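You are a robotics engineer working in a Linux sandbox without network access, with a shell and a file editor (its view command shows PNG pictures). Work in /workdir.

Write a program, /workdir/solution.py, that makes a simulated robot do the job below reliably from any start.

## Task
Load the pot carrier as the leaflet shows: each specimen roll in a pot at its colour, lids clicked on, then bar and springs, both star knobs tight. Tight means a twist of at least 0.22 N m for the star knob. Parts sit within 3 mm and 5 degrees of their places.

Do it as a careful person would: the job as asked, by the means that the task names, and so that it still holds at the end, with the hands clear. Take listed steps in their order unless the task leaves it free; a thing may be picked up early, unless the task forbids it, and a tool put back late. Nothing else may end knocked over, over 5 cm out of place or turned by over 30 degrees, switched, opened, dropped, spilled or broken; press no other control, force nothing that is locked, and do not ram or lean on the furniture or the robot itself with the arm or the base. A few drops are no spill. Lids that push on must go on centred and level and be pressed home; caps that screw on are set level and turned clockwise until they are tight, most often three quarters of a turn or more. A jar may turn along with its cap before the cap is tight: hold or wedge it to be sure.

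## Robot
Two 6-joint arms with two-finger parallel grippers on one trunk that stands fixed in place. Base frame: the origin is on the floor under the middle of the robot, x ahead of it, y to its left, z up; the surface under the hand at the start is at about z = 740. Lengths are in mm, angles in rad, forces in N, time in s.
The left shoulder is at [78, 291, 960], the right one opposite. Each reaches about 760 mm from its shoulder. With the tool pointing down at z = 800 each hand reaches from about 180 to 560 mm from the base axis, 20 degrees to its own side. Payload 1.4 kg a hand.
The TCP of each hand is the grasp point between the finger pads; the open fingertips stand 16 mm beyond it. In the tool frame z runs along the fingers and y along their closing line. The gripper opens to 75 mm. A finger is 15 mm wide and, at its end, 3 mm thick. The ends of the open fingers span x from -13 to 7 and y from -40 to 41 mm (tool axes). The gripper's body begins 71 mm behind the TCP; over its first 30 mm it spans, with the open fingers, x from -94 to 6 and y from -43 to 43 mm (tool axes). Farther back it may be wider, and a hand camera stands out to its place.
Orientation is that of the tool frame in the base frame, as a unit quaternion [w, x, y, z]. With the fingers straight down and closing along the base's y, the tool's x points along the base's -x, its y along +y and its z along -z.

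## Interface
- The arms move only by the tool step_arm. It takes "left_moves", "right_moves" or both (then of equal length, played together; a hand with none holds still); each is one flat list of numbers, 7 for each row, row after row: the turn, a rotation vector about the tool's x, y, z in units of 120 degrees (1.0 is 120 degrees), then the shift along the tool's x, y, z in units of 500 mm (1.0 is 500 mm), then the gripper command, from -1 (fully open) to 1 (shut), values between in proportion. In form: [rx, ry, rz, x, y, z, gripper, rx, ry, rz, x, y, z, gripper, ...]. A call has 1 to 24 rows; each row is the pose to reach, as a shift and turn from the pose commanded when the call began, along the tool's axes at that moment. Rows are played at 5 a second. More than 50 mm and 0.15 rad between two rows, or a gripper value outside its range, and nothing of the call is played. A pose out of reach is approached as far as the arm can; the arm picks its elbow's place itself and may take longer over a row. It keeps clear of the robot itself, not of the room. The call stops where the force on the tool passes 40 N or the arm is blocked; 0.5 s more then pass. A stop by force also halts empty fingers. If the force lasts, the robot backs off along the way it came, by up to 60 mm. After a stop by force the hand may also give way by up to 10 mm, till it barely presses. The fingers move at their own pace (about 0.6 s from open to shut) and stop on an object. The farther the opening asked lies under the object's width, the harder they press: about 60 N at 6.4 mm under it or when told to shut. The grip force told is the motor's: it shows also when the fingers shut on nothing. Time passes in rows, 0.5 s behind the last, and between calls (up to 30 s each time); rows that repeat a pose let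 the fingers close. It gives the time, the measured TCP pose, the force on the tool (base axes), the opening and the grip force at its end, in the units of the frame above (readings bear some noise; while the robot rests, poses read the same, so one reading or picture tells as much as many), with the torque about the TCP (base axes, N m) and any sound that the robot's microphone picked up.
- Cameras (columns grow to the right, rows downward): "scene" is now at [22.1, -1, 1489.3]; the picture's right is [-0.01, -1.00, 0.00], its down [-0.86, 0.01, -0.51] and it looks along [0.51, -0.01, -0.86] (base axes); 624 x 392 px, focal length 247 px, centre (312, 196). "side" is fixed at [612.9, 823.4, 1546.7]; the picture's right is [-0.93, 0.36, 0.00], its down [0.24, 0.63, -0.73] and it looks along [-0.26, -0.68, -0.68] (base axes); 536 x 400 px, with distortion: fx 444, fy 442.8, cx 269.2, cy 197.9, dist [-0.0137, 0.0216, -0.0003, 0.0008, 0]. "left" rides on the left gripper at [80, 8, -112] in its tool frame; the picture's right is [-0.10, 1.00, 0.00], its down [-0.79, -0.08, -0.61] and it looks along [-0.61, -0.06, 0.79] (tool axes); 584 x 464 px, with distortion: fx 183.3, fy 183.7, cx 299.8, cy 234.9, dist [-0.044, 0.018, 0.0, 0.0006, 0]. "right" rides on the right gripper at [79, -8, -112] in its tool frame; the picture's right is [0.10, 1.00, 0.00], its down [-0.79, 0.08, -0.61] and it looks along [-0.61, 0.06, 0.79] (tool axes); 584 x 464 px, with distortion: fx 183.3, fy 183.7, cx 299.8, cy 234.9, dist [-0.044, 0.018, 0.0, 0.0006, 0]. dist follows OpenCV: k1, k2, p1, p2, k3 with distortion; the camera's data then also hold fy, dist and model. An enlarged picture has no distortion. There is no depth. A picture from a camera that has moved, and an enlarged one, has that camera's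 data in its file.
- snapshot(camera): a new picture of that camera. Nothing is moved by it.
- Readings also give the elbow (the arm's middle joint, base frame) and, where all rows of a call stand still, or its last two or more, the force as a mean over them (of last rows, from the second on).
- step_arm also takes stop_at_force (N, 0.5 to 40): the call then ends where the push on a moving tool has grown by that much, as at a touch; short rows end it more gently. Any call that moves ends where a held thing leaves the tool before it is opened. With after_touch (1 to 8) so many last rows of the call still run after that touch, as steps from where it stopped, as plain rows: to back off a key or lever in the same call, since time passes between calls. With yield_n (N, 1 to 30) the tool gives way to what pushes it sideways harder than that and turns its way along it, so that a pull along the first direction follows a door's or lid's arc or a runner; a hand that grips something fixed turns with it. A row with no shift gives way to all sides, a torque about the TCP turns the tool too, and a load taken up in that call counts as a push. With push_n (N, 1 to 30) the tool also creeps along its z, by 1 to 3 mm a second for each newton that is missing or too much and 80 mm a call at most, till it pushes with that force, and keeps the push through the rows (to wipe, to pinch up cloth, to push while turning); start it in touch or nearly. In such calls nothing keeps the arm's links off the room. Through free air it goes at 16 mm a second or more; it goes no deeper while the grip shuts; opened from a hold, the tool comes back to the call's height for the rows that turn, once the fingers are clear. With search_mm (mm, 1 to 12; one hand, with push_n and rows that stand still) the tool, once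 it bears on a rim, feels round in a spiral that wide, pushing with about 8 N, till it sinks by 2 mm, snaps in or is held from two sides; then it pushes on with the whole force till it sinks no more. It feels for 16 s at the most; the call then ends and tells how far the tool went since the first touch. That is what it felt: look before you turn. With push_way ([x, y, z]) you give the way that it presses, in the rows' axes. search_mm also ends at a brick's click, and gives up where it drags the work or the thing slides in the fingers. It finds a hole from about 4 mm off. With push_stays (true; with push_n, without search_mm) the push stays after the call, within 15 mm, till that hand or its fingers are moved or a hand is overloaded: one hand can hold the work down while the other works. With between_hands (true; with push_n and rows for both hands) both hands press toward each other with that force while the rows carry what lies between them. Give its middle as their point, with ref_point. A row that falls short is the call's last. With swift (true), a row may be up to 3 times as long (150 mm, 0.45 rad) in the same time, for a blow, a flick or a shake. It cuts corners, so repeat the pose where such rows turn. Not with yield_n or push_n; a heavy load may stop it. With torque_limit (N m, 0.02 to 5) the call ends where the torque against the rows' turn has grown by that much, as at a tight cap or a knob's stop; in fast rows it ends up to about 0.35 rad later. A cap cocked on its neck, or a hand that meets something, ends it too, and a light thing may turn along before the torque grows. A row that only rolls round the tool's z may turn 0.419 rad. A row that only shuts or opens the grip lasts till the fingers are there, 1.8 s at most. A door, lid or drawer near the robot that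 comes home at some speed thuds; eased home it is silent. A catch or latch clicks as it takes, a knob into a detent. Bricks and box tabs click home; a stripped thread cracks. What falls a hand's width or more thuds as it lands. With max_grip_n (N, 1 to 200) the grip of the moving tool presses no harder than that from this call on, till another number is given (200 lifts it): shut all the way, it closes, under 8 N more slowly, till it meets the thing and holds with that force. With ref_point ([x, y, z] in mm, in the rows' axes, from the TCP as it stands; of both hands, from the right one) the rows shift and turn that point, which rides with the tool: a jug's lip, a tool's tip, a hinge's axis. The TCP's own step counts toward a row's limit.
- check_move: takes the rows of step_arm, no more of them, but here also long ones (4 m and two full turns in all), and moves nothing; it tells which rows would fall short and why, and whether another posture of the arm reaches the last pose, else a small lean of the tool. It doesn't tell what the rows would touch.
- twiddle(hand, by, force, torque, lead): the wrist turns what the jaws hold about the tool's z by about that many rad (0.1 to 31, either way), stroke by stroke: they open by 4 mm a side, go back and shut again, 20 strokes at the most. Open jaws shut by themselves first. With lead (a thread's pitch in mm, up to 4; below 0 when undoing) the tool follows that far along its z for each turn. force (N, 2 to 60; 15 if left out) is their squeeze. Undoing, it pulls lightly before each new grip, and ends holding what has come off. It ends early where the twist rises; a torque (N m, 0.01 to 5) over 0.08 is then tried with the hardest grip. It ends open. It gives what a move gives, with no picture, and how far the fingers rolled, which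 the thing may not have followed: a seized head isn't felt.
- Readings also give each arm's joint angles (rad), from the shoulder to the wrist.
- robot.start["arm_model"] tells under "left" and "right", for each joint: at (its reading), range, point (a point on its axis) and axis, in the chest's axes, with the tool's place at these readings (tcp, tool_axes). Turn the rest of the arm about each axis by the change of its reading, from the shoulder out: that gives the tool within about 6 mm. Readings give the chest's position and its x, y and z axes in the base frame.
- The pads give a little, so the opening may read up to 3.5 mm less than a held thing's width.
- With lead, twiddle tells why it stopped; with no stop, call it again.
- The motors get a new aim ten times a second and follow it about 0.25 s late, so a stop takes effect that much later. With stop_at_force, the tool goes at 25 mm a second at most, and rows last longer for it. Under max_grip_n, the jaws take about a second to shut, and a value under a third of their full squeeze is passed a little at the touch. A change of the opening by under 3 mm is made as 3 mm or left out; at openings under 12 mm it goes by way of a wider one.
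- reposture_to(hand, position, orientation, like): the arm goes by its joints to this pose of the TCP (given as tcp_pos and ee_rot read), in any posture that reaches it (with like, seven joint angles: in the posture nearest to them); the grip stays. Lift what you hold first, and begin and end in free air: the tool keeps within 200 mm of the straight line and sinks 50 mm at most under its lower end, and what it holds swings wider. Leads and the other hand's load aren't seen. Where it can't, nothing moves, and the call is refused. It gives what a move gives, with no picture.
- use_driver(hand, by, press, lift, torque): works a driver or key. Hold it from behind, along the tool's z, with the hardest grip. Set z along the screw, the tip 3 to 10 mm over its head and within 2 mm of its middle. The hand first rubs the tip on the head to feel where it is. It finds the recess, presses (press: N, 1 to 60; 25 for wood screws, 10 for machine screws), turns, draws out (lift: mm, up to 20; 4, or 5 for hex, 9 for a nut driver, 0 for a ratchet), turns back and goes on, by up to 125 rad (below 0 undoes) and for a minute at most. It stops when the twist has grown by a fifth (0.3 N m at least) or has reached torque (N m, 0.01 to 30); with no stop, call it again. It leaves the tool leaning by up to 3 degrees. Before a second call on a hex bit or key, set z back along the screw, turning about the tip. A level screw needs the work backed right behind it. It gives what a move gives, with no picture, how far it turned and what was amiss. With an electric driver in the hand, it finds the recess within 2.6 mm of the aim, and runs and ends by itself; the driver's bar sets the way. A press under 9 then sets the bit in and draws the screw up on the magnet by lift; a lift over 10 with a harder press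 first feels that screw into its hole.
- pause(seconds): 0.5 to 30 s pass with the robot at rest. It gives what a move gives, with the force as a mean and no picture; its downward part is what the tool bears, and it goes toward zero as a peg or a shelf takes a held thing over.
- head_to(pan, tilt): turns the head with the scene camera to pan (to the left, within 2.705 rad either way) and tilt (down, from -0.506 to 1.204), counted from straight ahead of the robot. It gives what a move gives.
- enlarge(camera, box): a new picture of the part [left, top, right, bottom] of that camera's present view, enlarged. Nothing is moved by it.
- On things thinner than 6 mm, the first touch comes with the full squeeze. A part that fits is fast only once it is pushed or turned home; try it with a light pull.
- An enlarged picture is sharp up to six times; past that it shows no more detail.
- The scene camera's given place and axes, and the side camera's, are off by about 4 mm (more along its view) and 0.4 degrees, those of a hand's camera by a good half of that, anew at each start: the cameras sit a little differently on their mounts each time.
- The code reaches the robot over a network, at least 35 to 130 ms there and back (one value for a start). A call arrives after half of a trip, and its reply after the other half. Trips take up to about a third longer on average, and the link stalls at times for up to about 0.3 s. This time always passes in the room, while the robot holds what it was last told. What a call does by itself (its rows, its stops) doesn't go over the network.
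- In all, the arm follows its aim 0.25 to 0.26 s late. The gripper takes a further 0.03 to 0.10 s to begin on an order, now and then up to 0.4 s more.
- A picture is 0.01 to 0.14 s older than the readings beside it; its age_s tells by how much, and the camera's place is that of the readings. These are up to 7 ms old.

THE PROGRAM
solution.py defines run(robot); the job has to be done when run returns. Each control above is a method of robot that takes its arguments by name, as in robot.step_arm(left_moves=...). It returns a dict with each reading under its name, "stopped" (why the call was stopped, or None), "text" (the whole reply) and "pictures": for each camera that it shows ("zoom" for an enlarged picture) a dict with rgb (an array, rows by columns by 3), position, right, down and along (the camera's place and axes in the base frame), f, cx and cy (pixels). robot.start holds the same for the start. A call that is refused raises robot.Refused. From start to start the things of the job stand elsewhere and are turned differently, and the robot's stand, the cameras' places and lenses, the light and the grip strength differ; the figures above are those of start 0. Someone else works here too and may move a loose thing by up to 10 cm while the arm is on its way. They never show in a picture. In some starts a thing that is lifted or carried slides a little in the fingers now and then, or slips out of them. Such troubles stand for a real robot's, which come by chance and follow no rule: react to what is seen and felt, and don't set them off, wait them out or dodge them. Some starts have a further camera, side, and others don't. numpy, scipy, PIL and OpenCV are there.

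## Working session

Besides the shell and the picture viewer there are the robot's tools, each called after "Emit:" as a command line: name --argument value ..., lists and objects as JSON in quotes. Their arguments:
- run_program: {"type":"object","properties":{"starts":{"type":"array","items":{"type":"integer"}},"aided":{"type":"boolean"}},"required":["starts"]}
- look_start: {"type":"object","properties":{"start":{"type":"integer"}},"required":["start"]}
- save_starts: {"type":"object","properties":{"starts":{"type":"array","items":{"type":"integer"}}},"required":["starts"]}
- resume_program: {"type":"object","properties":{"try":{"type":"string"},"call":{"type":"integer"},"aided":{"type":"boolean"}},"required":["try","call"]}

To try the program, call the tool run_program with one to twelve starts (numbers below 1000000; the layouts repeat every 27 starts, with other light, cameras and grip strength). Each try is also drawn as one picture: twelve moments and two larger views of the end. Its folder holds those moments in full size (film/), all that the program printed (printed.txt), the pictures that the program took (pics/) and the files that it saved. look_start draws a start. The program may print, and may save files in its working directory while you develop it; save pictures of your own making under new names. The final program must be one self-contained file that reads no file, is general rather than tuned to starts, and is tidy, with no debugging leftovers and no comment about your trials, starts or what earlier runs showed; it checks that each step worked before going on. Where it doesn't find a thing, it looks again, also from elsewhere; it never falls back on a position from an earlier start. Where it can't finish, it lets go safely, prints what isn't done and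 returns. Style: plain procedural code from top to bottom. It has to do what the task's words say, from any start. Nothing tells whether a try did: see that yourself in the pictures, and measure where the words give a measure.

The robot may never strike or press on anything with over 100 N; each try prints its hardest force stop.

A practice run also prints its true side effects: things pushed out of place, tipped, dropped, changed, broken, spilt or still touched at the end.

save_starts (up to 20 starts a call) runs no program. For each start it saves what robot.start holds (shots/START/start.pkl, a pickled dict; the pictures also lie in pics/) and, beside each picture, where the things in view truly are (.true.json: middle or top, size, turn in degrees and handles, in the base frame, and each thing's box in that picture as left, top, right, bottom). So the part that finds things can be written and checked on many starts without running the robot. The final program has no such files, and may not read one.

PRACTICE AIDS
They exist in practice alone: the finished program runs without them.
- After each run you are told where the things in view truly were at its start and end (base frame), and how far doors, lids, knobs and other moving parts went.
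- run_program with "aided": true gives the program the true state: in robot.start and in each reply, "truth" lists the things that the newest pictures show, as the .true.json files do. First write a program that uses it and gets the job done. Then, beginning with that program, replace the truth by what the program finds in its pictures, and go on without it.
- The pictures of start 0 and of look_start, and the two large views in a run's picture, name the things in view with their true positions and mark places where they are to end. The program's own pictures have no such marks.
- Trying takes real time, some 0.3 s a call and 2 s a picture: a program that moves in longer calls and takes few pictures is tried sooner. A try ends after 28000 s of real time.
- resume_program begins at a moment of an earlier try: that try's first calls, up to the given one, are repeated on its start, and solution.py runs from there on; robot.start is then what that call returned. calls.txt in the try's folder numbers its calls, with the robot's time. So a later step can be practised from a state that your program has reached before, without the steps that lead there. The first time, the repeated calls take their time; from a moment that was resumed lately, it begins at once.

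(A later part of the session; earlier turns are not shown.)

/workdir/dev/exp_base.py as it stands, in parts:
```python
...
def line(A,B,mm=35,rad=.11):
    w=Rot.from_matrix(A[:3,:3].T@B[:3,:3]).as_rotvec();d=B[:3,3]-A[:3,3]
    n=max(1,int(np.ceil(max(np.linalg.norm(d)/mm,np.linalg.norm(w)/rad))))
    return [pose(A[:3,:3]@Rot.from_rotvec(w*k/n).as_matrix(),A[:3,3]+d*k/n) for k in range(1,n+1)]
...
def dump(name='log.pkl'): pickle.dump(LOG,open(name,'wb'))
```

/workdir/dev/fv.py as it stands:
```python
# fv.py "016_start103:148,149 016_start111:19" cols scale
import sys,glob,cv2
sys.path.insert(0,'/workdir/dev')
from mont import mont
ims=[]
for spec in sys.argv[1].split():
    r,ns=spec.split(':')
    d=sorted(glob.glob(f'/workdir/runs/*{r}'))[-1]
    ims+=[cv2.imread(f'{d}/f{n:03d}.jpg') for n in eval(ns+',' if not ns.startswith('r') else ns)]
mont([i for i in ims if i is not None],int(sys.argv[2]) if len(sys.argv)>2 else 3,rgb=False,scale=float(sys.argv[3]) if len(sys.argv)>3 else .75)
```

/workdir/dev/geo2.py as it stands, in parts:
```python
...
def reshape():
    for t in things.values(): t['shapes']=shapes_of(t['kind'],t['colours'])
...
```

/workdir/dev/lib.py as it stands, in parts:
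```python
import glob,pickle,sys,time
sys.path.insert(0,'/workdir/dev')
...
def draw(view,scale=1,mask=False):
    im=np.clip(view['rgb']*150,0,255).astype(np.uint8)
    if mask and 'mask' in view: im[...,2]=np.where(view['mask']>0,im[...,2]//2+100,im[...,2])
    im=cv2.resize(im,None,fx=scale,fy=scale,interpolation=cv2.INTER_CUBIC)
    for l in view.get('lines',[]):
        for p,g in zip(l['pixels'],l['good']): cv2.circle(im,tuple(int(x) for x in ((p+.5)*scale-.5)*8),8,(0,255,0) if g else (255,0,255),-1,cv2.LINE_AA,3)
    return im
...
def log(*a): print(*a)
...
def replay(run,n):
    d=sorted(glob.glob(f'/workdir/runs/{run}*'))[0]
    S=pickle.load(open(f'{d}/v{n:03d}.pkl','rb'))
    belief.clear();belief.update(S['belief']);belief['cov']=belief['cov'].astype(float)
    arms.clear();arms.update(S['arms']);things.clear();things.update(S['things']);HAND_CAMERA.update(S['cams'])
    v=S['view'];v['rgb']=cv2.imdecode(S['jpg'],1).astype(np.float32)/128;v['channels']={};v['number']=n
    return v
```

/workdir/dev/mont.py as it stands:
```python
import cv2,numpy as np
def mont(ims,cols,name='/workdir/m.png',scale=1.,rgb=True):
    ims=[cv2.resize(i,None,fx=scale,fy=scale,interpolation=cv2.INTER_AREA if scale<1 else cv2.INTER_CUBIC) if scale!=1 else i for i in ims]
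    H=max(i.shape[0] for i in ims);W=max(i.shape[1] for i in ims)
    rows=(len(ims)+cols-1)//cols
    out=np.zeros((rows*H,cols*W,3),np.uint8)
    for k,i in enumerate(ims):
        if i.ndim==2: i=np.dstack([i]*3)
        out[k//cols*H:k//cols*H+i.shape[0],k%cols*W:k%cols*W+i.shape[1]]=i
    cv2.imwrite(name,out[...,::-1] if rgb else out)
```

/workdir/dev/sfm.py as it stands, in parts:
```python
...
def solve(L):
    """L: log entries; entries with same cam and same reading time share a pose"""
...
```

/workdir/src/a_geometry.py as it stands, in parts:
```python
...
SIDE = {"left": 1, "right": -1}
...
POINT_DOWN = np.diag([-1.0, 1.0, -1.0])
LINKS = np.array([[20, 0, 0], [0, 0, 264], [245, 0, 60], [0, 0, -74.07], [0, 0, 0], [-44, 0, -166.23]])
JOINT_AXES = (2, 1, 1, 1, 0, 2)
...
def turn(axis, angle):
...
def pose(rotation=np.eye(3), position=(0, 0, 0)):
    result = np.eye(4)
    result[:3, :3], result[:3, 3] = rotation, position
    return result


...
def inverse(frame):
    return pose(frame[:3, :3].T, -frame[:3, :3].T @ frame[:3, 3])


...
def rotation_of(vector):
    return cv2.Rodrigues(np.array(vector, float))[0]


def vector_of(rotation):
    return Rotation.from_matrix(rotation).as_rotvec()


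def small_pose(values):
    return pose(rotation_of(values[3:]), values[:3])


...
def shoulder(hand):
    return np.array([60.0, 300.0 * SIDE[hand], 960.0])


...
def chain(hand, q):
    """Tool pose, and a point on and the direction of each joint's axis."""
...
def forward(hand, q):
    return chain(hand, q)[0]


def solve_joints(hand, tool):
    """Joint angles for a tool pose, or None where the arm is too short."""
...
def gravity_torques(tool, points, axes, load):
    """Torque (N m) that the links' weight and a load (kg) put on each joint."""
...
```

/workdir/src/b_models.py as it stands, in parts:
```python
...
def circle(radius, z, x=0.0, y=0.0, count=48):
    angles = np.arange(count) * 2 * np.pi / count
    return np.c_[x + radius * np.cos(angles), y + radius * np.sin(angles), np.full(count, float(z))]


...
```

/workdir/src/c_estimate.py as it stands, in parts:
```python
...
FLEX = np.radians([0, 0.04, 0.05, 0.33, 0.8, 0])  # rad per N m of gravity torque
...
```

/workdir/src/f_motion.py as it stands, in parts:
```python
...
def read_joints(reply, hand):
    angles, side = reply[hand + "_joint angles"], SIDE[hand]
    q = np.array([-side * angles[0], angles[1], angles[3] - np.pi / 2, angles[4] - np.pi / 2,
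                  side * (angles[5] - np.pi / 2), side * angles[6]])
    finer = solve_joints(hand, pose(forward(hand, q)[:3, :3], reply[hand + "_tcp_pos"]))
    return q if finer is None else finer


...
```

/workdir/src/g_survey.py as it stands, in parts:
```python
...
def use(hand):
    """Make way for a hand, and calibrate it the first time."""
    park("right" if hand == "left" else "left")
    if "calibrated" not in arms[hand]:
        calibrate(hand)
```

```bash
cd /workdir/dev && cat > fitk3.py <<'E'
from lib import *
# general error model, Gauss-Newton with twist columns
G={'off':(6,np.radians([2,2,2,3,3,3])),'mount':(6,np.r_[3,3,4,.005,.005,.005]),'flex':(6,np.radians([1e-6,.05,.08,.4,.5,.3])),
   'play':(6,np.radians([.5]*6)),'scale':(6,np.full(6,.02)),'way':(6,np.radians([.3]*6)),'base':(6,np.r_[5,5,5,.02,.02,.02]),'baset':(3,np.full(3,8.)),'baser':(3,np.full(3,.02)),
   'link':(18,np.full(18,1.5)),'len':(6,np.full(6,.01)),'ecc':(12,np.radians([1.]*12)),'ecc2':(12,np.radians([.5]*12)),'tilt':(18,np.full(18,.008))}
def model(h,o,P):
    g=lambda k:P.get(k,np.zeros(G[k][0]))
    q0=o['q'];tq=o['tq']
    B={'off':np.ones(6),'flex':tq,'play':np.sign(tq)*np.minimum(np.abs(tq)/.05,1),'scale':q0-[0,.5,0,-1,0,0],'way':o['way']}
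    q=q0+FLEX*tq+sum(g(k)*b for k,b in B.items())+g('ecc')[:6]*np.sin(q0)+g('ecc')[6:]*np.cos(q0)+g('ecc2')[:6]*np.sin(2*q0)+g('ecc2')[6:]*np.cos(2*q0)
    point=shoulder(h)+g('base')[:3]+g('baset');rot=rotation_of(g('base')[3:]+g('baser'));pts=[];axs=[];rots=[];pre=[]
    for j in range(6):
        pre.append(rot);rot=rot@rotation_of(g('tilt')[3*j:3*j+3]);pts.append(point);axs.append(rot[:,JOINT_AXES[j]])
        rot=rot@turn(JOINT_AXES[j],q[j]);rots.append(rot);point=point+rot@(LINKS[j]*(1+g('len')[j])+g('link')[3*j:3*j+3])
    T=pose(rot@POINT_DOWN,point)@o['nom']@small_pose(g('mount'))
    c=T[:3,3];R=T[:3,:3]
    rotc=lambda p,a:np.r_[R.T@np.cross(a,c-p),R.T@a]
    tr=lambda a:np.r_[R.T@a,0,0,0]
    S=np.array([rotc(p,a) for p,a in zip(pts,axs)]).T
    J={}
    for k in P:
        if k in B: J[k]=S*B[k]
        elif k=='mount': J[k]=np.eye(6)
        elif k=='ecc': J[k]=np.hstack([S*np.sin(q0),S*np.cos(q0)])
        elif k=='ecc2': J[k]=np.hstack([S*np.sin(2*q0),S*np.cos(2*q0)])
        elif k=='base': J[k]=np.array([tr(a) for a in np.eye(3)]+[rotc(pts[0],a) for a in np.eye(3)]).T
        elif k=='baset': J[k]=np.array([tr(a) for a in np.eye(3)]).T
        elif k=='baser': J[k]=np.array([rotc(pts[0],a) for a in np.eye(3)]).T
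        elif k=='link': J[k]=np.array([tr(a) for r in rots for a in r.T]).T
        elif k=='len': J[k]=np.array([tr(r@l) for r,l in zip(rots,LINKS)]).T
        elif k=='tilt': J[k]=np.array([rotc(p,a) for p,r in zip(pts,pre) for a in r.T]).T
    return T,np.hstack([J[k] for k in P])
def fit(O,h,extra,show=False,quiet=False):
    keys=['off','mount','flex']+list(extra);P={k:np.zeros(G[k][0]) for k in keys};sig=np.concatenate([G[k][1] for k in keys])
    for it in range(6):
        x=np.concatenate([P[k] for k in keys]);A=np.diag(1/sig**2);b=-x/sig**2;R=[];cost=0
        for o in O:
            T,J=model(h,o,P);E=inverse(T)@o['cam'];e=np.r_[E[:3,3],vector_of(E[:3,:3])];R.append(e)
            r=o['W']@e;Jw=o['W']@J;w=1/(1+r@r/12) if it>1 else 1;cost+=12*np.log(1+r@r/12)
            A+=w*Jw.T@Jw;b+=w*Jw.T@r
        x=x+np.linalg.solve(A,b);i=0
        for k in keys: P[k]=x[i:i+G[k][0]];i+=G[k][0]
    R=np.array(R);sd=np.sqrt(np.diag(np.linalg.inv(A)))
    ev=cost+(x/sig)@(x/sig)+np.linalg.slogdet(A*np.outer(sig,sig))[1]
    if not quiet:
        print(' ',h,len(O),extra,'evid %.0f'%ev,'mad',1.48*np.median(np.abs(R[:,:3]),0),np.degrees(1.48*np.median(np.abs(R[:,3:]),0)))
        for k in keys:
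            f={'mount':np.r_[1,1,1,57.3,57.3,57.3],'base':np.r_[1,1,1,57.3,57.3,57.3],'baset':1,'link':1,'len':100,'scale':100}.get(k,57.3)
            print('      ',k,(P[k]+(FLEX if k=='flex' else 0))*f)
    if show:
        for o,r in zip(O,R): print(o['n'],np.degrees(o['q']).round(),r[:3],np.degrees(r[3:]),round(o['good'],2))
    return ev,P
def load(run,h):
    A=pickle.load(open(f'/tmp/poses_{run}.pkl','rb'))
    O=[o for o in A if o['h']==h and o['good']>.7 and o['tot']>150]
    for o in O: o['W']=np.linalg.inv(np.linalg.cholesky(o['cov']+np.diag([.3,.3,.3,.001,.001,.001])**2));o['tq']=gravity_torques(*chain(h,o['q']),o['load'])
    return O
if __name__=='__main__':
  EX=eval(sys.argv[2]);quiet=len(sys.argv)>3
  if quiet: print(EX)
  for run in sys.argv[1].split():
    for h in SIDE:
        O=load('016_start'+run if len(run)<4 else run,h)
        if len(O)>15:
            if not quiet: print(run)
            ev=[fit(O,h,e,quiet=quiet)[0] for e in EX]
            if quiet: print(run,h[0],len(O),round(ev[0]),np.round(np.array(ev[1:])-ev[0]).astype(int))
E
time python3 fitk3.py "100 103 106 107 108 109 102" "[(),('play',),('scale',),('way',),('baset',),('baser',),('base',),('link',),('len',),('ecc',),('ecc2',),('tilt',)]" q
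```

```text
[(), ('play',), ('scale',), ('way',), ('baset',), ('baser',), ('base',), ('link',), ('len',), ('ecc',), ('ecc2',), ('tilt',)]
100 l 60 770 [   3  -49  -62  -59 -161 -188  -51  -38  -46  -35 -138]
100 r 77 2069 [   -1  -486  -141 -1193  -344 -1362  -197  -127  -524  -475  -373]
103 l 54 1612 [   -6  -174   -57  -672  -196 -1073  -224  -141  -196  -208  -215]
103 r 23 1074 [   0 -168   -5 -704  -61 -780  -76  -15 -172 -156  -87]
106 l 76 1720 [   -8  -275  -116  -531  -581 -1136  -227   -94  -303  -302  -641]
106 r 58 732 [   3  -28  -72 -101 -206 -276 -119    4  -31  -31 -217]
107 l 58 867 [  -1    2 -123 -141 -109 -343    0    2    1   -1 -125]
107 r 68 1068 [   5  -43 -159 -141 -453 -470  -50   -2  -46  -55 -427]
108 l 62 2221 [    5  -418   -79 -1152  -286 -1569  -308  -217  -404  -393  -471]
108 r 44 563 [   3   -9  -82  -45 -124 -128  -45    1    2   10 -141]
109 l 87 1383 [   3 -144  -90 -327  -59 -519 -185 -106 -149 -132 -142]
109 r 68 1326 [  -2 -414  -97 -702 -166 -699 -144  -73 -469 -424 -355]
102 l 35 978 [ -12 -271    6 -556  -76 -660 -292 -155 -266 -279 -163]
real	0m31.733s
user	0m30.955s
sys	0m0.071s
```

```bash
cd /workdir/dev && python3 fitk3.py "100 103 106 107 108 109 102" "[('base','way')]" | grep -v -E 'flex'; python3 fitk3.py "100 103 106 107 108 109 102" "[('base','way')]+[('base','way',k) for k in ('play','scale','link','len','ecc','ecc2','tilt')]" q
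```

```text
100
  left 60 ('base', 'way') evid 477 mad [0.55 0.88 0.36] [0.17 0.09 0.06]
       off [ 0.08  0.08 -0.14  0.53 -0.35 -0.55]
       mount [-0.2  -0.96 -0.54  0.11 -0.05 -0.03]
       base [ 1.98 -1.03  0.7   0.07 -0.7   0.03]
       way [-0.09 -0.03  0.01  0.01  0.01 -0.01]
100
  right 77 ('base', 'way') evid 519 mad [0.51 0.71 0.41] [0.15 0.09 0.1 ]
       off [-0.61  0.23  0.19  3.54  1.95 -0.35]
       mount [ 2.54 -2.33  4.46  0.18 -0.03 -0.08]
       base [14.98  0.11 -3.58  0.26 -1.02 -0.2 ]
       way [-0.11 -0.03 -0.01 -0.01 -0.03 -0.  ]
103
  left 54 ('base', 'way') evid 390 mad [0.49 0.41 0.35] [0.08 0.06 0.06]
       off [-0.46  0.32  0.19  3.84  2.8   0.96]
       mount [ 0.81  0.03 -1.17 -0.05  0.08  0.03]
       base [14.42 -4.59 -3.15 -0.12 -1.13 -0.15]
       way [-0.12 -0.01 -0.   -0.01 -0.02 -0.01]
103
  right 23 ('base', 'way') evid 285 mad [0.96 0.77 0.77] [0.2  0.11 0.05]
       off [-0.39 -0.35  0.6   6.8   1.68  0.98]
       mount [ 0.91 -4.72  0.87  0.03 -0.11 -0.12]
       base [31.65 -2.68 -1.36 -0.3  -0.58 -0.13]
       way [-0.09  0.01  0.04  0.02 -0.05 -0.02]
106
  left 76 ('base', 'way') evid 488 mad [0.41 0.57 0.4 ] [0.13 0.07 0.09]
       off [-0.29  0.84 -0.06  1.14  1.63 -1.26]
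       mount [-1.17  1.17 -1.23  0.04  0.01  0.05]
       base [ 3.3  -3.45  0.1  -0.12 -1.19 -0.1 ]
       way [-0.09 -0.02  0.   -0.   -0.   -0.01]
106
  right 58 ('base', 'way') evid 402 mad [0.82 0.81 0.58] [0.18 0.15 0.12]
       off [ 0.59 -0.27  0.61 -0.92 -3.07 -0.11]
       mount [ 1.15 -0.89  2.78 -0.14 -0.06 -0.08]
       base [-1.52  2.74 -0.2   0.15 -0.98  0.19]
       way [-0.08 -0.03  0.    0.   -0.02 -0.02]
107
  left 58 ('base', 'way') evid 408 mad [0.51 0.69 0.41] [0.15 0.11 0.09]
       off [ 0.33 -0.15 -0.06  1.7  -1.74  0.63]
       mount [ 0.21 -2.99  0.6   0.42  0.03  0.  ]
       base [ 6.46  3.13 -2.72  0.08 -0.74  0.11]
       way [-0.11 -0.03  0.01  0.   -0.01 -0.01]
107
  right 68 ('base', 'way') evid 431 mad [0.61 0.78 0.76] [0.2  0.12 0.1 ]
       off [-0.04  0.58  0.33  0.07  0.56  1.58]
       mount [-1.62 -1.07 -1.96  0.1  -0.04 -0.01]
       base [ 1.1  -0.6   0.62 -0.02 -1.14 -0.01]
       way [-0.11 -0.03 -0.01 -0.   -0.02 -0.01]
108
  left 62 ('base', 'way') evid 513 mad [0.45 0.59 0.38] [0.09 0.1  0.06]
       off [-0.1   0.11  0.18  4.02  0.8  -0.81]
       mount [2.29 0.39 2.93 0.14 0.1  0.03]
       base [16.22 -2.26 -3.42  0.04 -1.07 -0.03]
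       way [-0.1  -0.02 -0.01 -0.01 -0.02 -0.01]
108
  right 44 ('base', 'way') evid 341 mad [0.56 0.27 0.6 ] [0.17 0.17 0.11]
       off [-0.02 -0.35  0.34 -0.74  0.05  1.22]
       mount [-0.29  2.46 -5.93 -0.2   0.03  0.02]
       base [-0.31  1.42 -0.06 -0.05 -0.58 -0.01]
       way [-0.11 -0.02 -0.02 -0.02 -0.03 -0.02]
109
  left 87 ('base', 'way') evid 642 mad [0.46 0.63 0.33] [0.15 0.08 0.07]
       off [ 0.36 -0.   -0.09 -1.52 -1.8  -1.15]
       mount [ 0.34  0.07 -0.32 -0.   -0.08 -0.05]
       base [-7.04  0.56  0.73  0.15 -0.52  0.12]
       way [-0.11 -0.02  0.    0.01 -0.02  0.01]
109
  right 68 ('base', 'way') evid 486 mad [0.55 0.47 0.48] [0.12 0.1  0.09]
       off [-0.26 -0.59 -0.17  3.28  0.15  1.55]
       mount [ 1.58  1.54  0.57 -0.02  0.02 -0.05]
       base [12.84  2.14 -5.35  0.12 -0.24 -0.08]
       way [-0.1  -0.03 -0.02 -0.02 -0.   -0.02]
102
  left 35 ('base', 'way') evid 263 mad [0.27 0.32 0.26] [0.06 0.06 0.04]
       off [ 0.12 -0.13  0.07  2.5  -0.45 -1.75]
       mount [-0.1   2.59  6.7   0.09 -0.31 -0.21]
       base [10.57 -0.99 -2.11 -0.08 -0.69  0.04]
       way [-0.09 -0.02  0.    0.01 -0.    0.  ]
[('base', 'way'), ('base', 'way', 'play'), ('base', 'way', 'scale'), ('base', 'way', 'link'), ('base', 'way', 'len'), ('base', 'way', 'ecc'), ('base', 'way', 'ecc2'), ('base', 'way', 'tilt')]
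100 l 60 477 [  4  17 -16  -4  32  35  12]
100 r 77 519 [ 7 20 -5 -1 28 30 17]
103 l 54 390 [ 2 21  1 -5 26 31 15]
103 r 23 285 [  3   6 -13 -14   8  12  12]
106 l 76 488 [ 3  9  9  0 23 30 21]
106 r 58 402 [10 14  2  7 26 33  3]
107 l 58 408 [ 6 14  8  2 28 32 12]
107 r 68 431 [ 6 27 16  9 44 49 24]
108 l 62 513 [  7  23  -9 -10  24  30  19]
108 r 44 341 [-2  9  7  3 27 34  5]
109 l 87 642 [-1 24 13  8 41 36 27]
109 r 68 486 [  2  -1 -10 -15  -1  10  11]
102 l 35 263 [ 5 27 11  7 37 42 22]
```

```bash
cd /workdir/dev && cat > fitk4.py <<'E'
from fitk3 import *
from scipy.optimize import least_squares
F=[]
for run in "100 103 106 107 108 109 102".split():
    for h in SIDE:
        O=load('016_start'+run,h)
        if len(O)>15:
            ev,P=fit(O,h,('base','way'),quiet=True);F.append((run,h,P))
pickle.dump(F,open('/tmp/F.pkl','wb'))
def err(h,P,q):
    o=dict(q=q,tq=gravity_torques(*chain(h,q),0),way=np.zeros(6),nom=np.eye(4));P={**P,'mount':np.zeros(6)}
    T=model(h,o,P)[0];N=forward(h,q);return np.r_[T[:3,3]-N[:3,3],np.degrees(vector_of(T[:3,:3]@N[:3,:3].T))]
for run,h,P in F:
    S=pickle.load(open(f'/workdir/shots/{int(run)%27}/start.pkl','rb'))
    q=read_joints(S,h)
    print(run,h,np.degrees(q).round(),err(h,P,q),'flex',np.degrees(P['flex']+FLEX))
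M=lambda h:np.array([SIDE[h],1,1,1,SIDE[h],SIDE[h]])
s=least_squares(lambda q:np.ravel([err(h,P,q*M(h))[:3] for r,h,P in F]),[0,.2,0,-.2,0,0]);print(np.degrees(s.x),forward('left',s.x));print(s.fun.reshape(-1,3))
E
python3 fitk4.py
```

```text
100 left [ 28.   6.  -1.  -5.   1. -28.] [-0.32 -2.29  2.12 -0.7  -0.08 -0.45] flex [ 0.    0.04  0.05  0.32  1.16 -0.  ]
100 right [-39.   5.   0.  -5.  -1.  39.] [ 3.   11.86 -2.96  4.57  1.13 -1.17] flex [0.   0.05 0.04 0.38 1.06 0.  ]
103 left [-29.  13. -10.  -4.   0.  29.] [1.87 7.24 0.26 4.65 1.49 0.31] flex [ 0.    0.06 -0.01  0.48  1.46  0.02]
103 right [ 28.  10.  -6.  -7.   0. -28.] [  2.7  -15.22   2.5   -2.37   7.01   0.41] flex [0.   0.08 0.04 0.62 0.8  0.01]
106 left [-27.   9.  -5.  -4.   0.  27.] [ 0.21  1.94  1.01  2.34  0.02 -1.65] flex [0.   0.04 0.01 0.45 0.83 0.01]
106 right [ 43.  16. -13.  -3.  -0. -43.] [ 1.9  -0.07 -1.1  -2.05 -3.25  0.64] flex [0.   0.05 0.02 0.59 1.68 0.  ]
107 left [ 27.   6.  -1.  -5.   1. -27.] [ 0.99 -3.52  0.35 -2.34  0.03  1.07] flex [0.   0.05 0.01 0.36 1.23 0.01]
107 right [ 39.   7.  -2.  -5.  -0. -39.] [-1.43 -1.26 -0.26 -0.38  0.15  1.52] flex [0.   0.04 0.01 0.45 1.11 0.01]
108 left [-28.  11.  -7.  -4.   0.  28.] [ 0.4   8.03  0.54  3.    2.8  -0.95] flex [0.   0.05 0.04 0.38 1.29 0.01]
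108 right [-27.   6.  -1.  -5.  -1.  27.] [ 0.12  0.26 -0.   -0.08 -0.88  1.19] flex [ 0.    0.05  0.05  0.54  2.04 -0.  ]
109 left [-23.   2.   3.  -5.   0.  23.] [-1.99 -4.4   1.5  -2.02 -1.2  -0.7 ] flex [ 0.    0.05 -0.01  0.39  1.2  -0.01]
109 right [ 40.   9.  -5.  -4.  -0. -40.] [ 2.75 -9.18 -1.06 -1.76  2.2   1.21] flex [0.   0.06 0.05 0.53 1.14 0.01]
102 left [ 39.   4.   0.  -5.   1. -39.] [ 1.81 -7.05 -0.09 -2.24  1.15 -1.6 ] flex [ 0.    0.05  0.02  0.5   0.93 -0.  ]
[  1.16  47.87 -37.12 -13.43 -12.12 -34.9 ] [[ -0.82   0.56   0.05 503.04]
 [  0.54   0.81  -0.21 298.7 ]
 [ -0.16  -0.15  -0.98 907.04]
 [  0.     0.     0.     1.  ]]
[[-0.2  -0.68  2.01]
 [-1.2   0.38 -0.27]
 [-2.79 -1.66  0.18]
 [ 0.59 -1.85  1.65]
 [-1.05 -0.91  0.34]
 [-0.04 -0.37  1.58]
 [-0.5   1.19  1.3 ]
 [ 0.08 -0.46  0.58]
 [-1.56 -0.53  0.46]
 [ 1.38  0.09  0.6 ]
 [ 0.58  0.29  1.31]
 [-0.49 -0.76 -2.35]
 [ 0.3  -0.19  0.81]]
```

```bash
cd /workdir/dev && cat > fitk5.py <<'E'
from fitk3 import *
import matplotlib; matplotlib.use('Agg'); import matplotlib.pyplot as plt
F=pickle.load(open('/tmp/F.pkl','rb'));rows=[]
for run,h,P in F:
    O=load('016_start'+run,h);P={**P,'way':np.zeros(6)}
    for o in O:
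        S=pickle.load(open(f'/workdir/runs/016_start{run}/v{o["n"]:03d}.pkl','rb'));a=S['arms'][h]
        qa=solve_joints(h,a['aim'])
        if qa is None: continue
        T,J=model(h,o,{k:P[k] for k in P});E=inverse(T)@o['cam'];e=np.r_[E[:3,3],vector_of(E[:3,:3])]
        Sx=J[:,:6];Jw=o['W']@Sx;r=o['W']@e;C=np.linalg.inv(Jw.T@Jw+np.diag(1/np.radians([.3,.1,.1,.15,.15,.15])**2));dq=C@Jw.T@r
        rows.append(np.r_[np.degrees(dq),np.degrees(qa-o['q']),o['way'],o['tq'],np.degrees(np.sqrt(np.diag(C)))])
R=np.array(rows);np.save('/tmp/R.npy',R)
fig,ax=plt.subplots(3,6,figsize=(18,9))
for j in range(6):
    ax[0,j].scatter(R[:,6+j],R[:,j],c=R[:,12+j],s=6,cmap='coolwarm');ax[0,j].set_xlim(-1,1);ax[1,j].scatter(R[:,12+j]+np.random.randn(len(R))*.03,R[:,j],s=5);ax[2,j].scatter(R[:,18+j],R[:,j],s=5)
    for k in range(3): ax[k,j].set_ylim(-.35,.35)
plt.tight_layout();plt.savefig('/workdir/m.png',dpi=80)
E
python3 fitk5.py
```

```text
Traceback (most recent call last):
  File "/workdir/dev/fitk5.py", line 2, in <module>
    import matplotlib; matplotlib.use('Agg'); import matplotlib.pyplot as plt
    ^^^^^^^^^^^^^^^^^
ModuleNotFoundError: No module named 'matplotlib'
```

View /workdir/m.png

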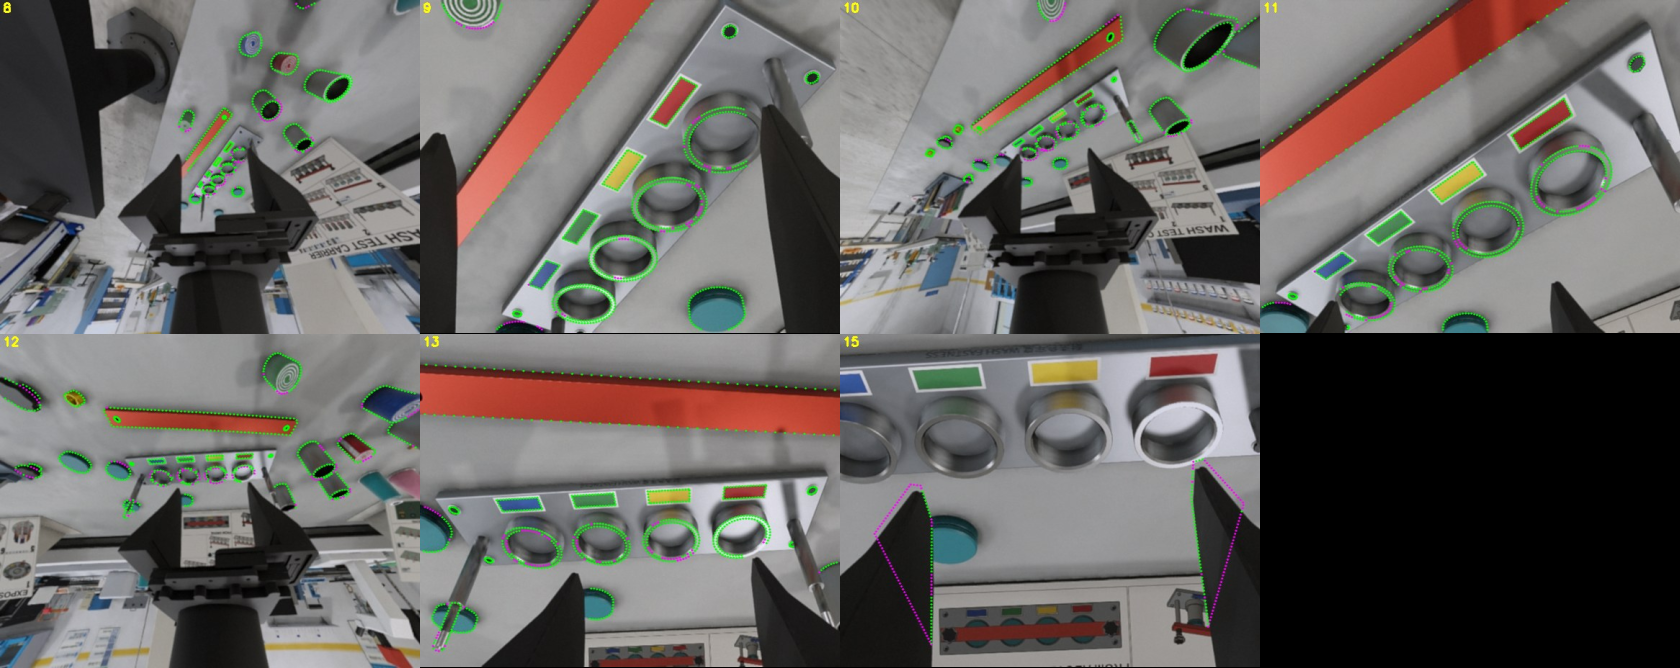

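```bash
cd /workdir/dev && sed -i '/matplotlib/d; /^fig,ax/,$d' fitk5.py && cat >> fitk5.py <<'E'
im=np.full((900,1800,3),255,np.uint8)
for j in range(6):
    for k,(x,lim) in enumerate(((R[:,6+j],1),(R[:,12+j]+np.random.randn(len(R))*.03,1.2),(R[:,18+j],max(np.abs(R[:,18+j]).max(),1e-3)))):
        cv2.rectangle(im,(j*300,k*300),(j*300+299,k*300+299),(0,0,0));cv2.line(im,(j*300,k*300+150),(j*300+299,k*300+150),(200,200,200));cv2.line(im,(j*300+150,k*300),(j*300+150,k*300+299),(200,200,200))
        for a,b,w in zip(x,R[:,j],R[:,12+j]): cv2.circle(im,(int(j*300+150+np.clip(a/lim,-1,1)*148),int(k*300+150-np.clip(b/.35,-1,1)*148)),2,(int(127-127*w),0,int(127+127*w)),-1)
cv2.imwrite('/workdir/m.png',im)
E
python3 fitk5.py
```

```text
(no output)
```

View /workdir/m.png

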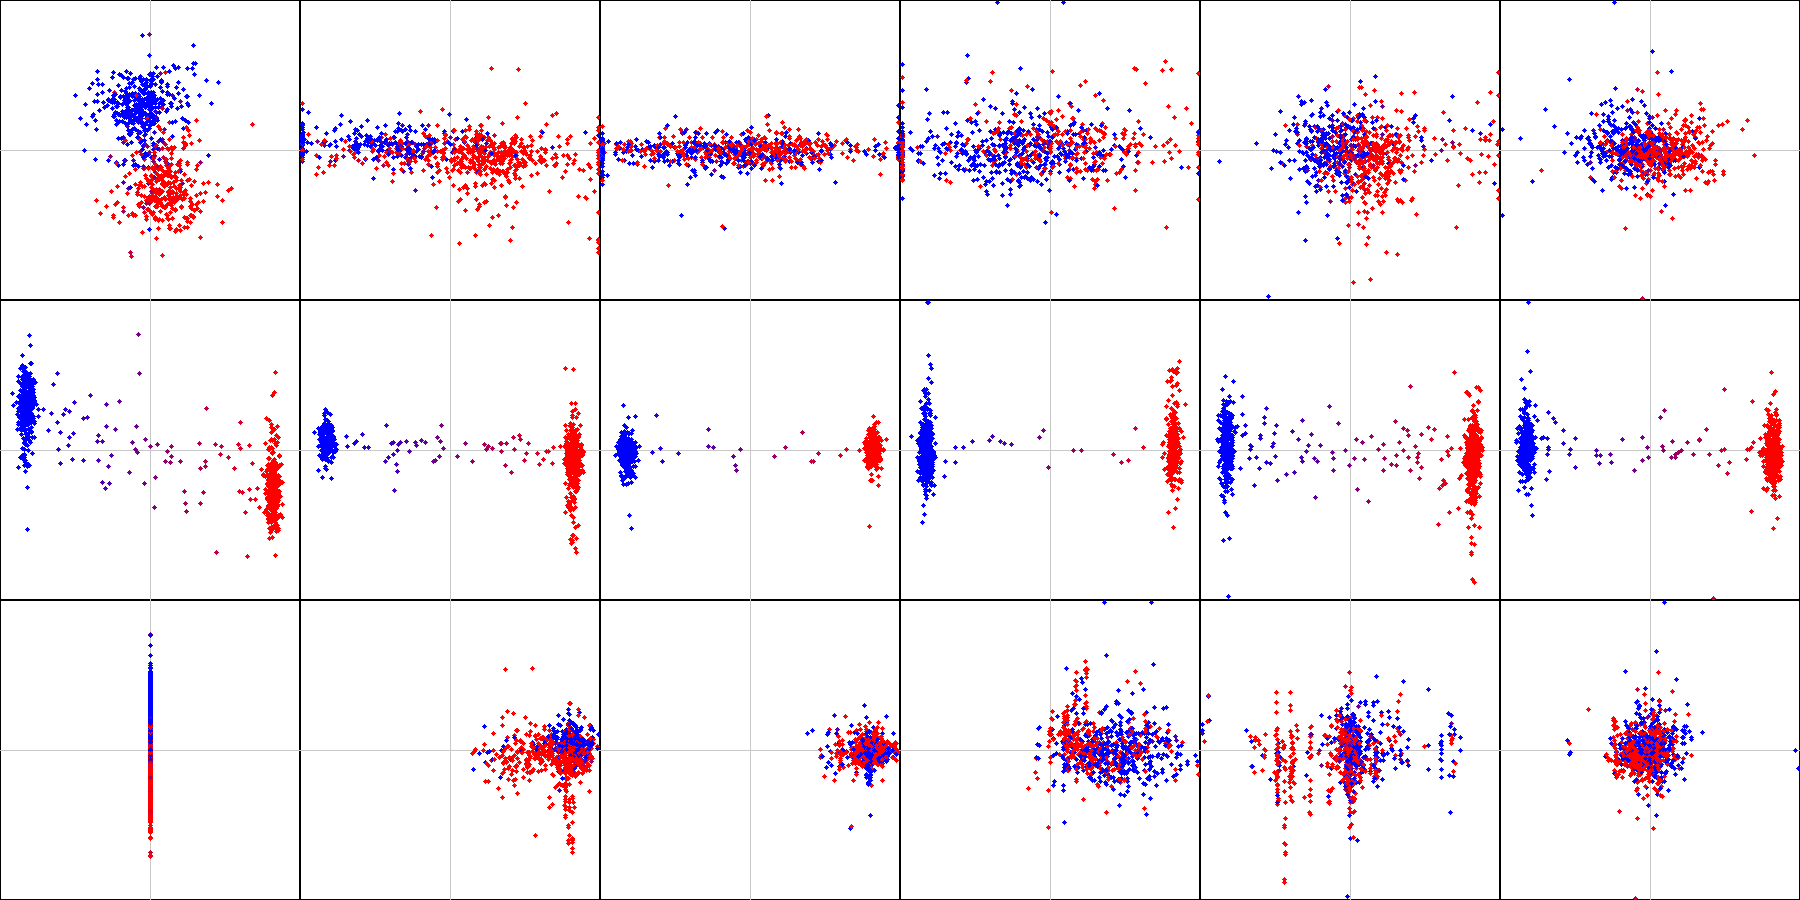

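```bash
cd /workdir
for s in 102 110; do echo == $s; grep -n -E "^fetch|MISHAP|left the tool|thud|heard|^placed|found" runs/016_start$s/log.txt | cut -c1-260 | head -30; done; grep -l "left the tool" runs/*/log.txt; grep -c "in hand 4" runs/016*/log.txt
```

```text
== 102
1:fetch pot 1 [466.43 369.78] 0.48 left 30 0 None
33:placed pot 1 True [ 0.06 -0.02  0.  ] [0. 0. 0.] 116.5
35:fetch pot 4 [455.59 465.08] 0.24 left 20 0 None
60:placed pot 4 True [-1.28 -0.12  0.  ] [0. 0. 0.] 188.4
62:fetch pot 2 [581.84 231.01] 0.29 left 20 0 None
72:   call 155 t 210.0 left 21 {} F [-2.8, 1.5, -0.5] M [0.0, -0.05, -0.02] w 0.0 38.3 stopped in row 5 (left hand): the held thing left the tool; the commanded pose is now the measured one []
73:MISHAP the left arm was stopped on its way 210.0 {'call': 102, 'pic': 53}
75:fetch pot 2 [578.33 234.22] 0.29 left 20 0 None
100:placed pot 2 True [-1.11 -0.2   0.  ] [0. 0. 0.] 292.5
102:fetch pot 3 [693.75 445.08] 2.15 left 45 0 None
112:   call 239 t 321.6 left 24 {} F [-2.3, 0.3, -0.6] M [0.0, -0.03, -0.06] w 0.0 39.1 stopped in row 15 (left hand): the held thing left the tool; the commanded pose is now the measured one ['heard: thud']
113:MISHAP the left arm was stopped on its way 321.6 {'call': 157, 'pic': 82}
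115:  found pot 3 False [698.32 433.15 740.  ]
116:  found pot 3 [504.69 363.13] [698.32 433.15 740.  ]
117:fetch pot 3 [504.82 365.32] 0.29 left 15 0 None
120:MISHAP the pot 3 is not where it was 356.9 {'call': 163, 'pic': 98}
122:fetch pot 3 [504.23 364.47] 0.29 left 15 0 None
125:MISHAP the pot 3 is not where it was 389.4 {'call': 169, 'pic': 107}
127:fetch pot 3 [504.34 364.52] 0.29 left 15 0 None
130:MISHAP the pot 3 is not where it was 420.4 {'call': 175, 'pic': 116}
132:fetch pot 3 [504.19 364.67] 0.29 left 15 0 None
135:MISHAP the pot 3 is not where it was 451.1 {'call': 181, 'pic': 125}
== 110
1:fetch pot 2 [434.23 376.2 ] 0.29 left 20 0 None
27:placed pot 2 True [-0.25  0.81  0.  ] [0. 0. 0.] 119.7
29:fetch pot 4 [503.53 448.01] 0.15 left 10 0 None
39:   call 83 t 140.8 left 24 {} F [1.4, 0.5, 0.5] M [-0.03, 0.02, -0.01] w 0.0 28.4 stopped in row 8 (left hand): the held thing left the tool; the commanded pose is now the measured one []
40:MISHAP the left arm was stopped on its way 140.8 {'call': 50, 'pic': 33}
42:  found pot 3 [624.54 375.07] [608.37 382.78 740.  ]
43:  found pot 4 False [505.8  447.92 740.  ]
44:  found pot 4 False [505.8  447.92 740.  ]
45:  found pot 4 False [505.8  447.92 740.  ]
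46:  found pot 4 False [505.8  447.92 740.  ]
47:  found pot 4 False [505.8  447.92 740.  ]
48:MISHAP cannot find: pot 4 174.3 {'call': 53, 'pic': 68}
49:  found pot 4 False None
50:  found pot 4 False None
51:  found pot 4 False None
52:  found pot 4 False None
53:  found pot 4 False None
54:MISHAP cannot find: pot 4 196.5 {'call': 53, 'pic': 103}
55:  found pot 4 False None
56:  found pot 4 False None
57:  found pot 4 False None
58:  found pot 4 False None
59:  found pot 4 False None
60:MISHAP cannot find: pot 4 218.4 {'call': 53, 'pic': 138}
61:  found pot 4 False None
62:  found pot 4 False None
63:  found pot 4 False None
64:  found pot 4 False None
65:  found pot 4 False None
66:MISHAP cannot find: pot 4 240.5 {'call': 53, 'pic': 173}
runs/016_start102/log.txt
runs/016_start110/log.txt
runs/016_start100/log.txt:1
runs/016_start101/log.txt:0
runs/016_start102/log.txt:0
runs/016_start103/log.txt:0
runs/016_start104/log.txt:0
runs/016_start105/log.txt:0
runs/016_start106/log.txt:0
runs/016_start107/log.txt:1
runs/016_start108/log.txt:1
runs/016_start109/log.txt:0
runs/016_start110/log.txt:0
runs/016_start111/log.txt:0
```

```bash
cd /workdir && python3 dev/fv.py "101:1,8,15 104:1,8,15" 3 0.95; head -20 runs/016_start101/log.txt; head runs/016_start104/log.txt
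```

```text
  found red roll False None
  found red roll False None
  found red roll False None
  found red roll False None
  found red roll False None
MISHAP cannot find: red roll 43.9 {'call': 4, 'pic': 35}
  found red roll False None
  found red roll False None
  found red roll False None
  found red roll False None
  found red roll False None
MISHAP cannot find: red roll 62.9 {'call': 4, 'pic': 70}
  found red roll False None
  found red roll False None
  found red roll False None
  found red roll False None
  found red roll False None
MISHAP cannot find: red roll 81.3 {'call': 4, 'pic': 105}
  found red roll False None
  found red roll False None
  found red roll False None
  found yellow roll False None
  found blue roll False None
  found red roll False None
  found yellow roll False None
  found blue roll False None
  found red roll False None
  found yellow roll False None
  found blue roll False None
  found red roll False None
```

View /workdir/m.png

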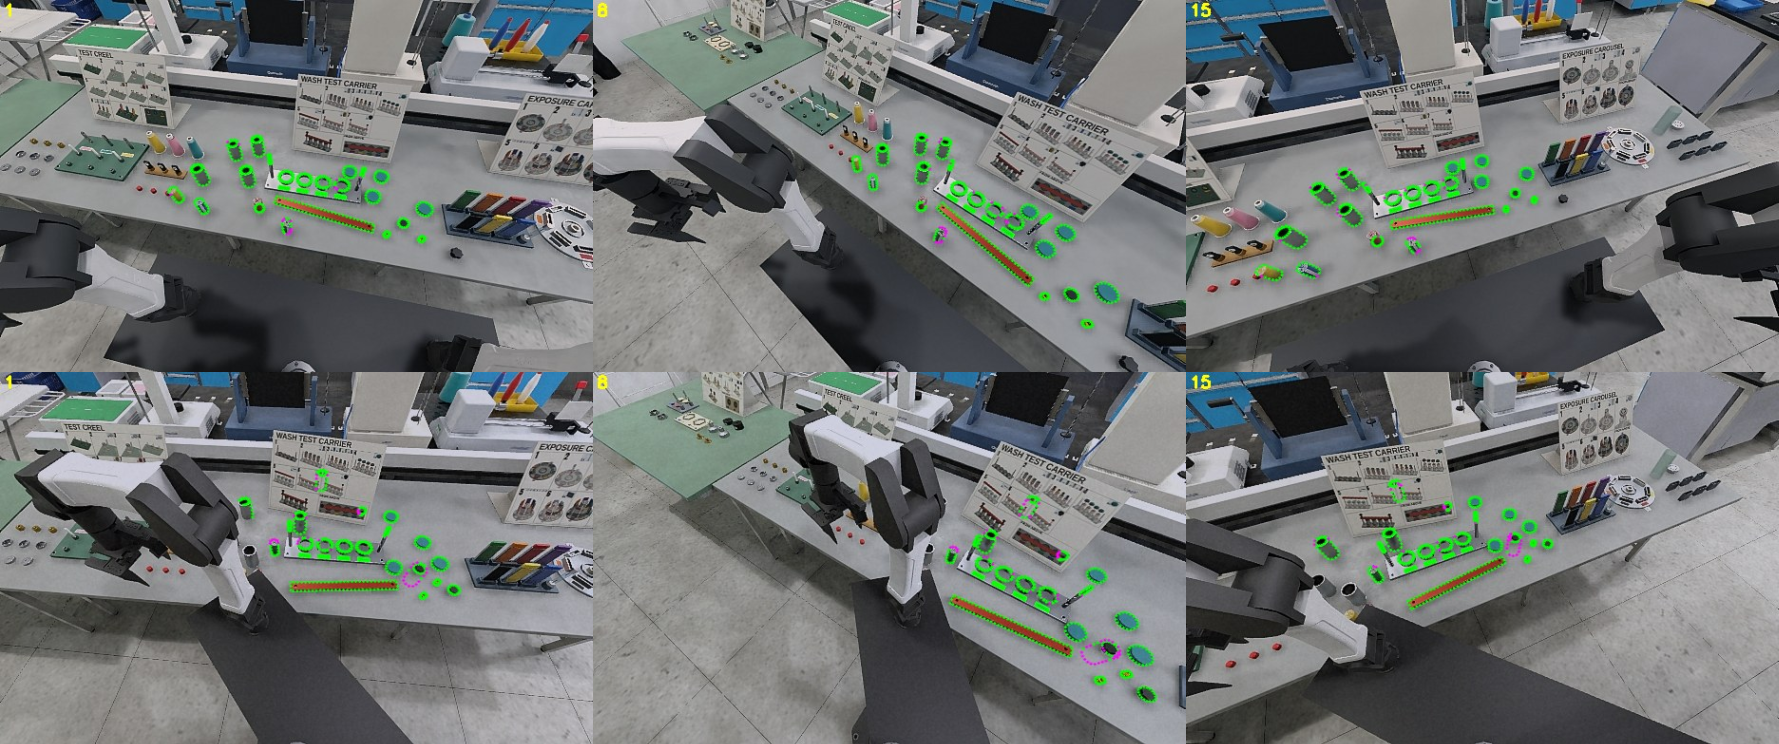

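```bash
cd /workdir/dev && cat > rv.py <<'E'
# rv.py "016_start103:148,149" cols scale : raw recorded views
from lib import *
ims=[]
for spec in sys.argv[1].split():
    r,ns=spec.split(':');d=os.path.basename(sorted(glob.glob(f'/workdir/runs/*{r}'))[-1])
    for n in eval(ns+',' if not ns.startswith('r') else ns):
        v=replay(d,n);im=draw({k:v[k] for k in('rgb',)});cv2.putText(im,str(n),(4,16),0,.55,(255,255,0),2);ims.append(im)
mont(ims,int(sys.argv[2]),scale=float(sys.argv[3]))
E
sed -i 's/^import glob,pickle,sys,time/import glob,pickle,sys,time,os/' lib.py; python3 rv.py "110:35,36,37 102:84,85,86 101:3,5,7" 3 0.95
```

```text
(no output)
```

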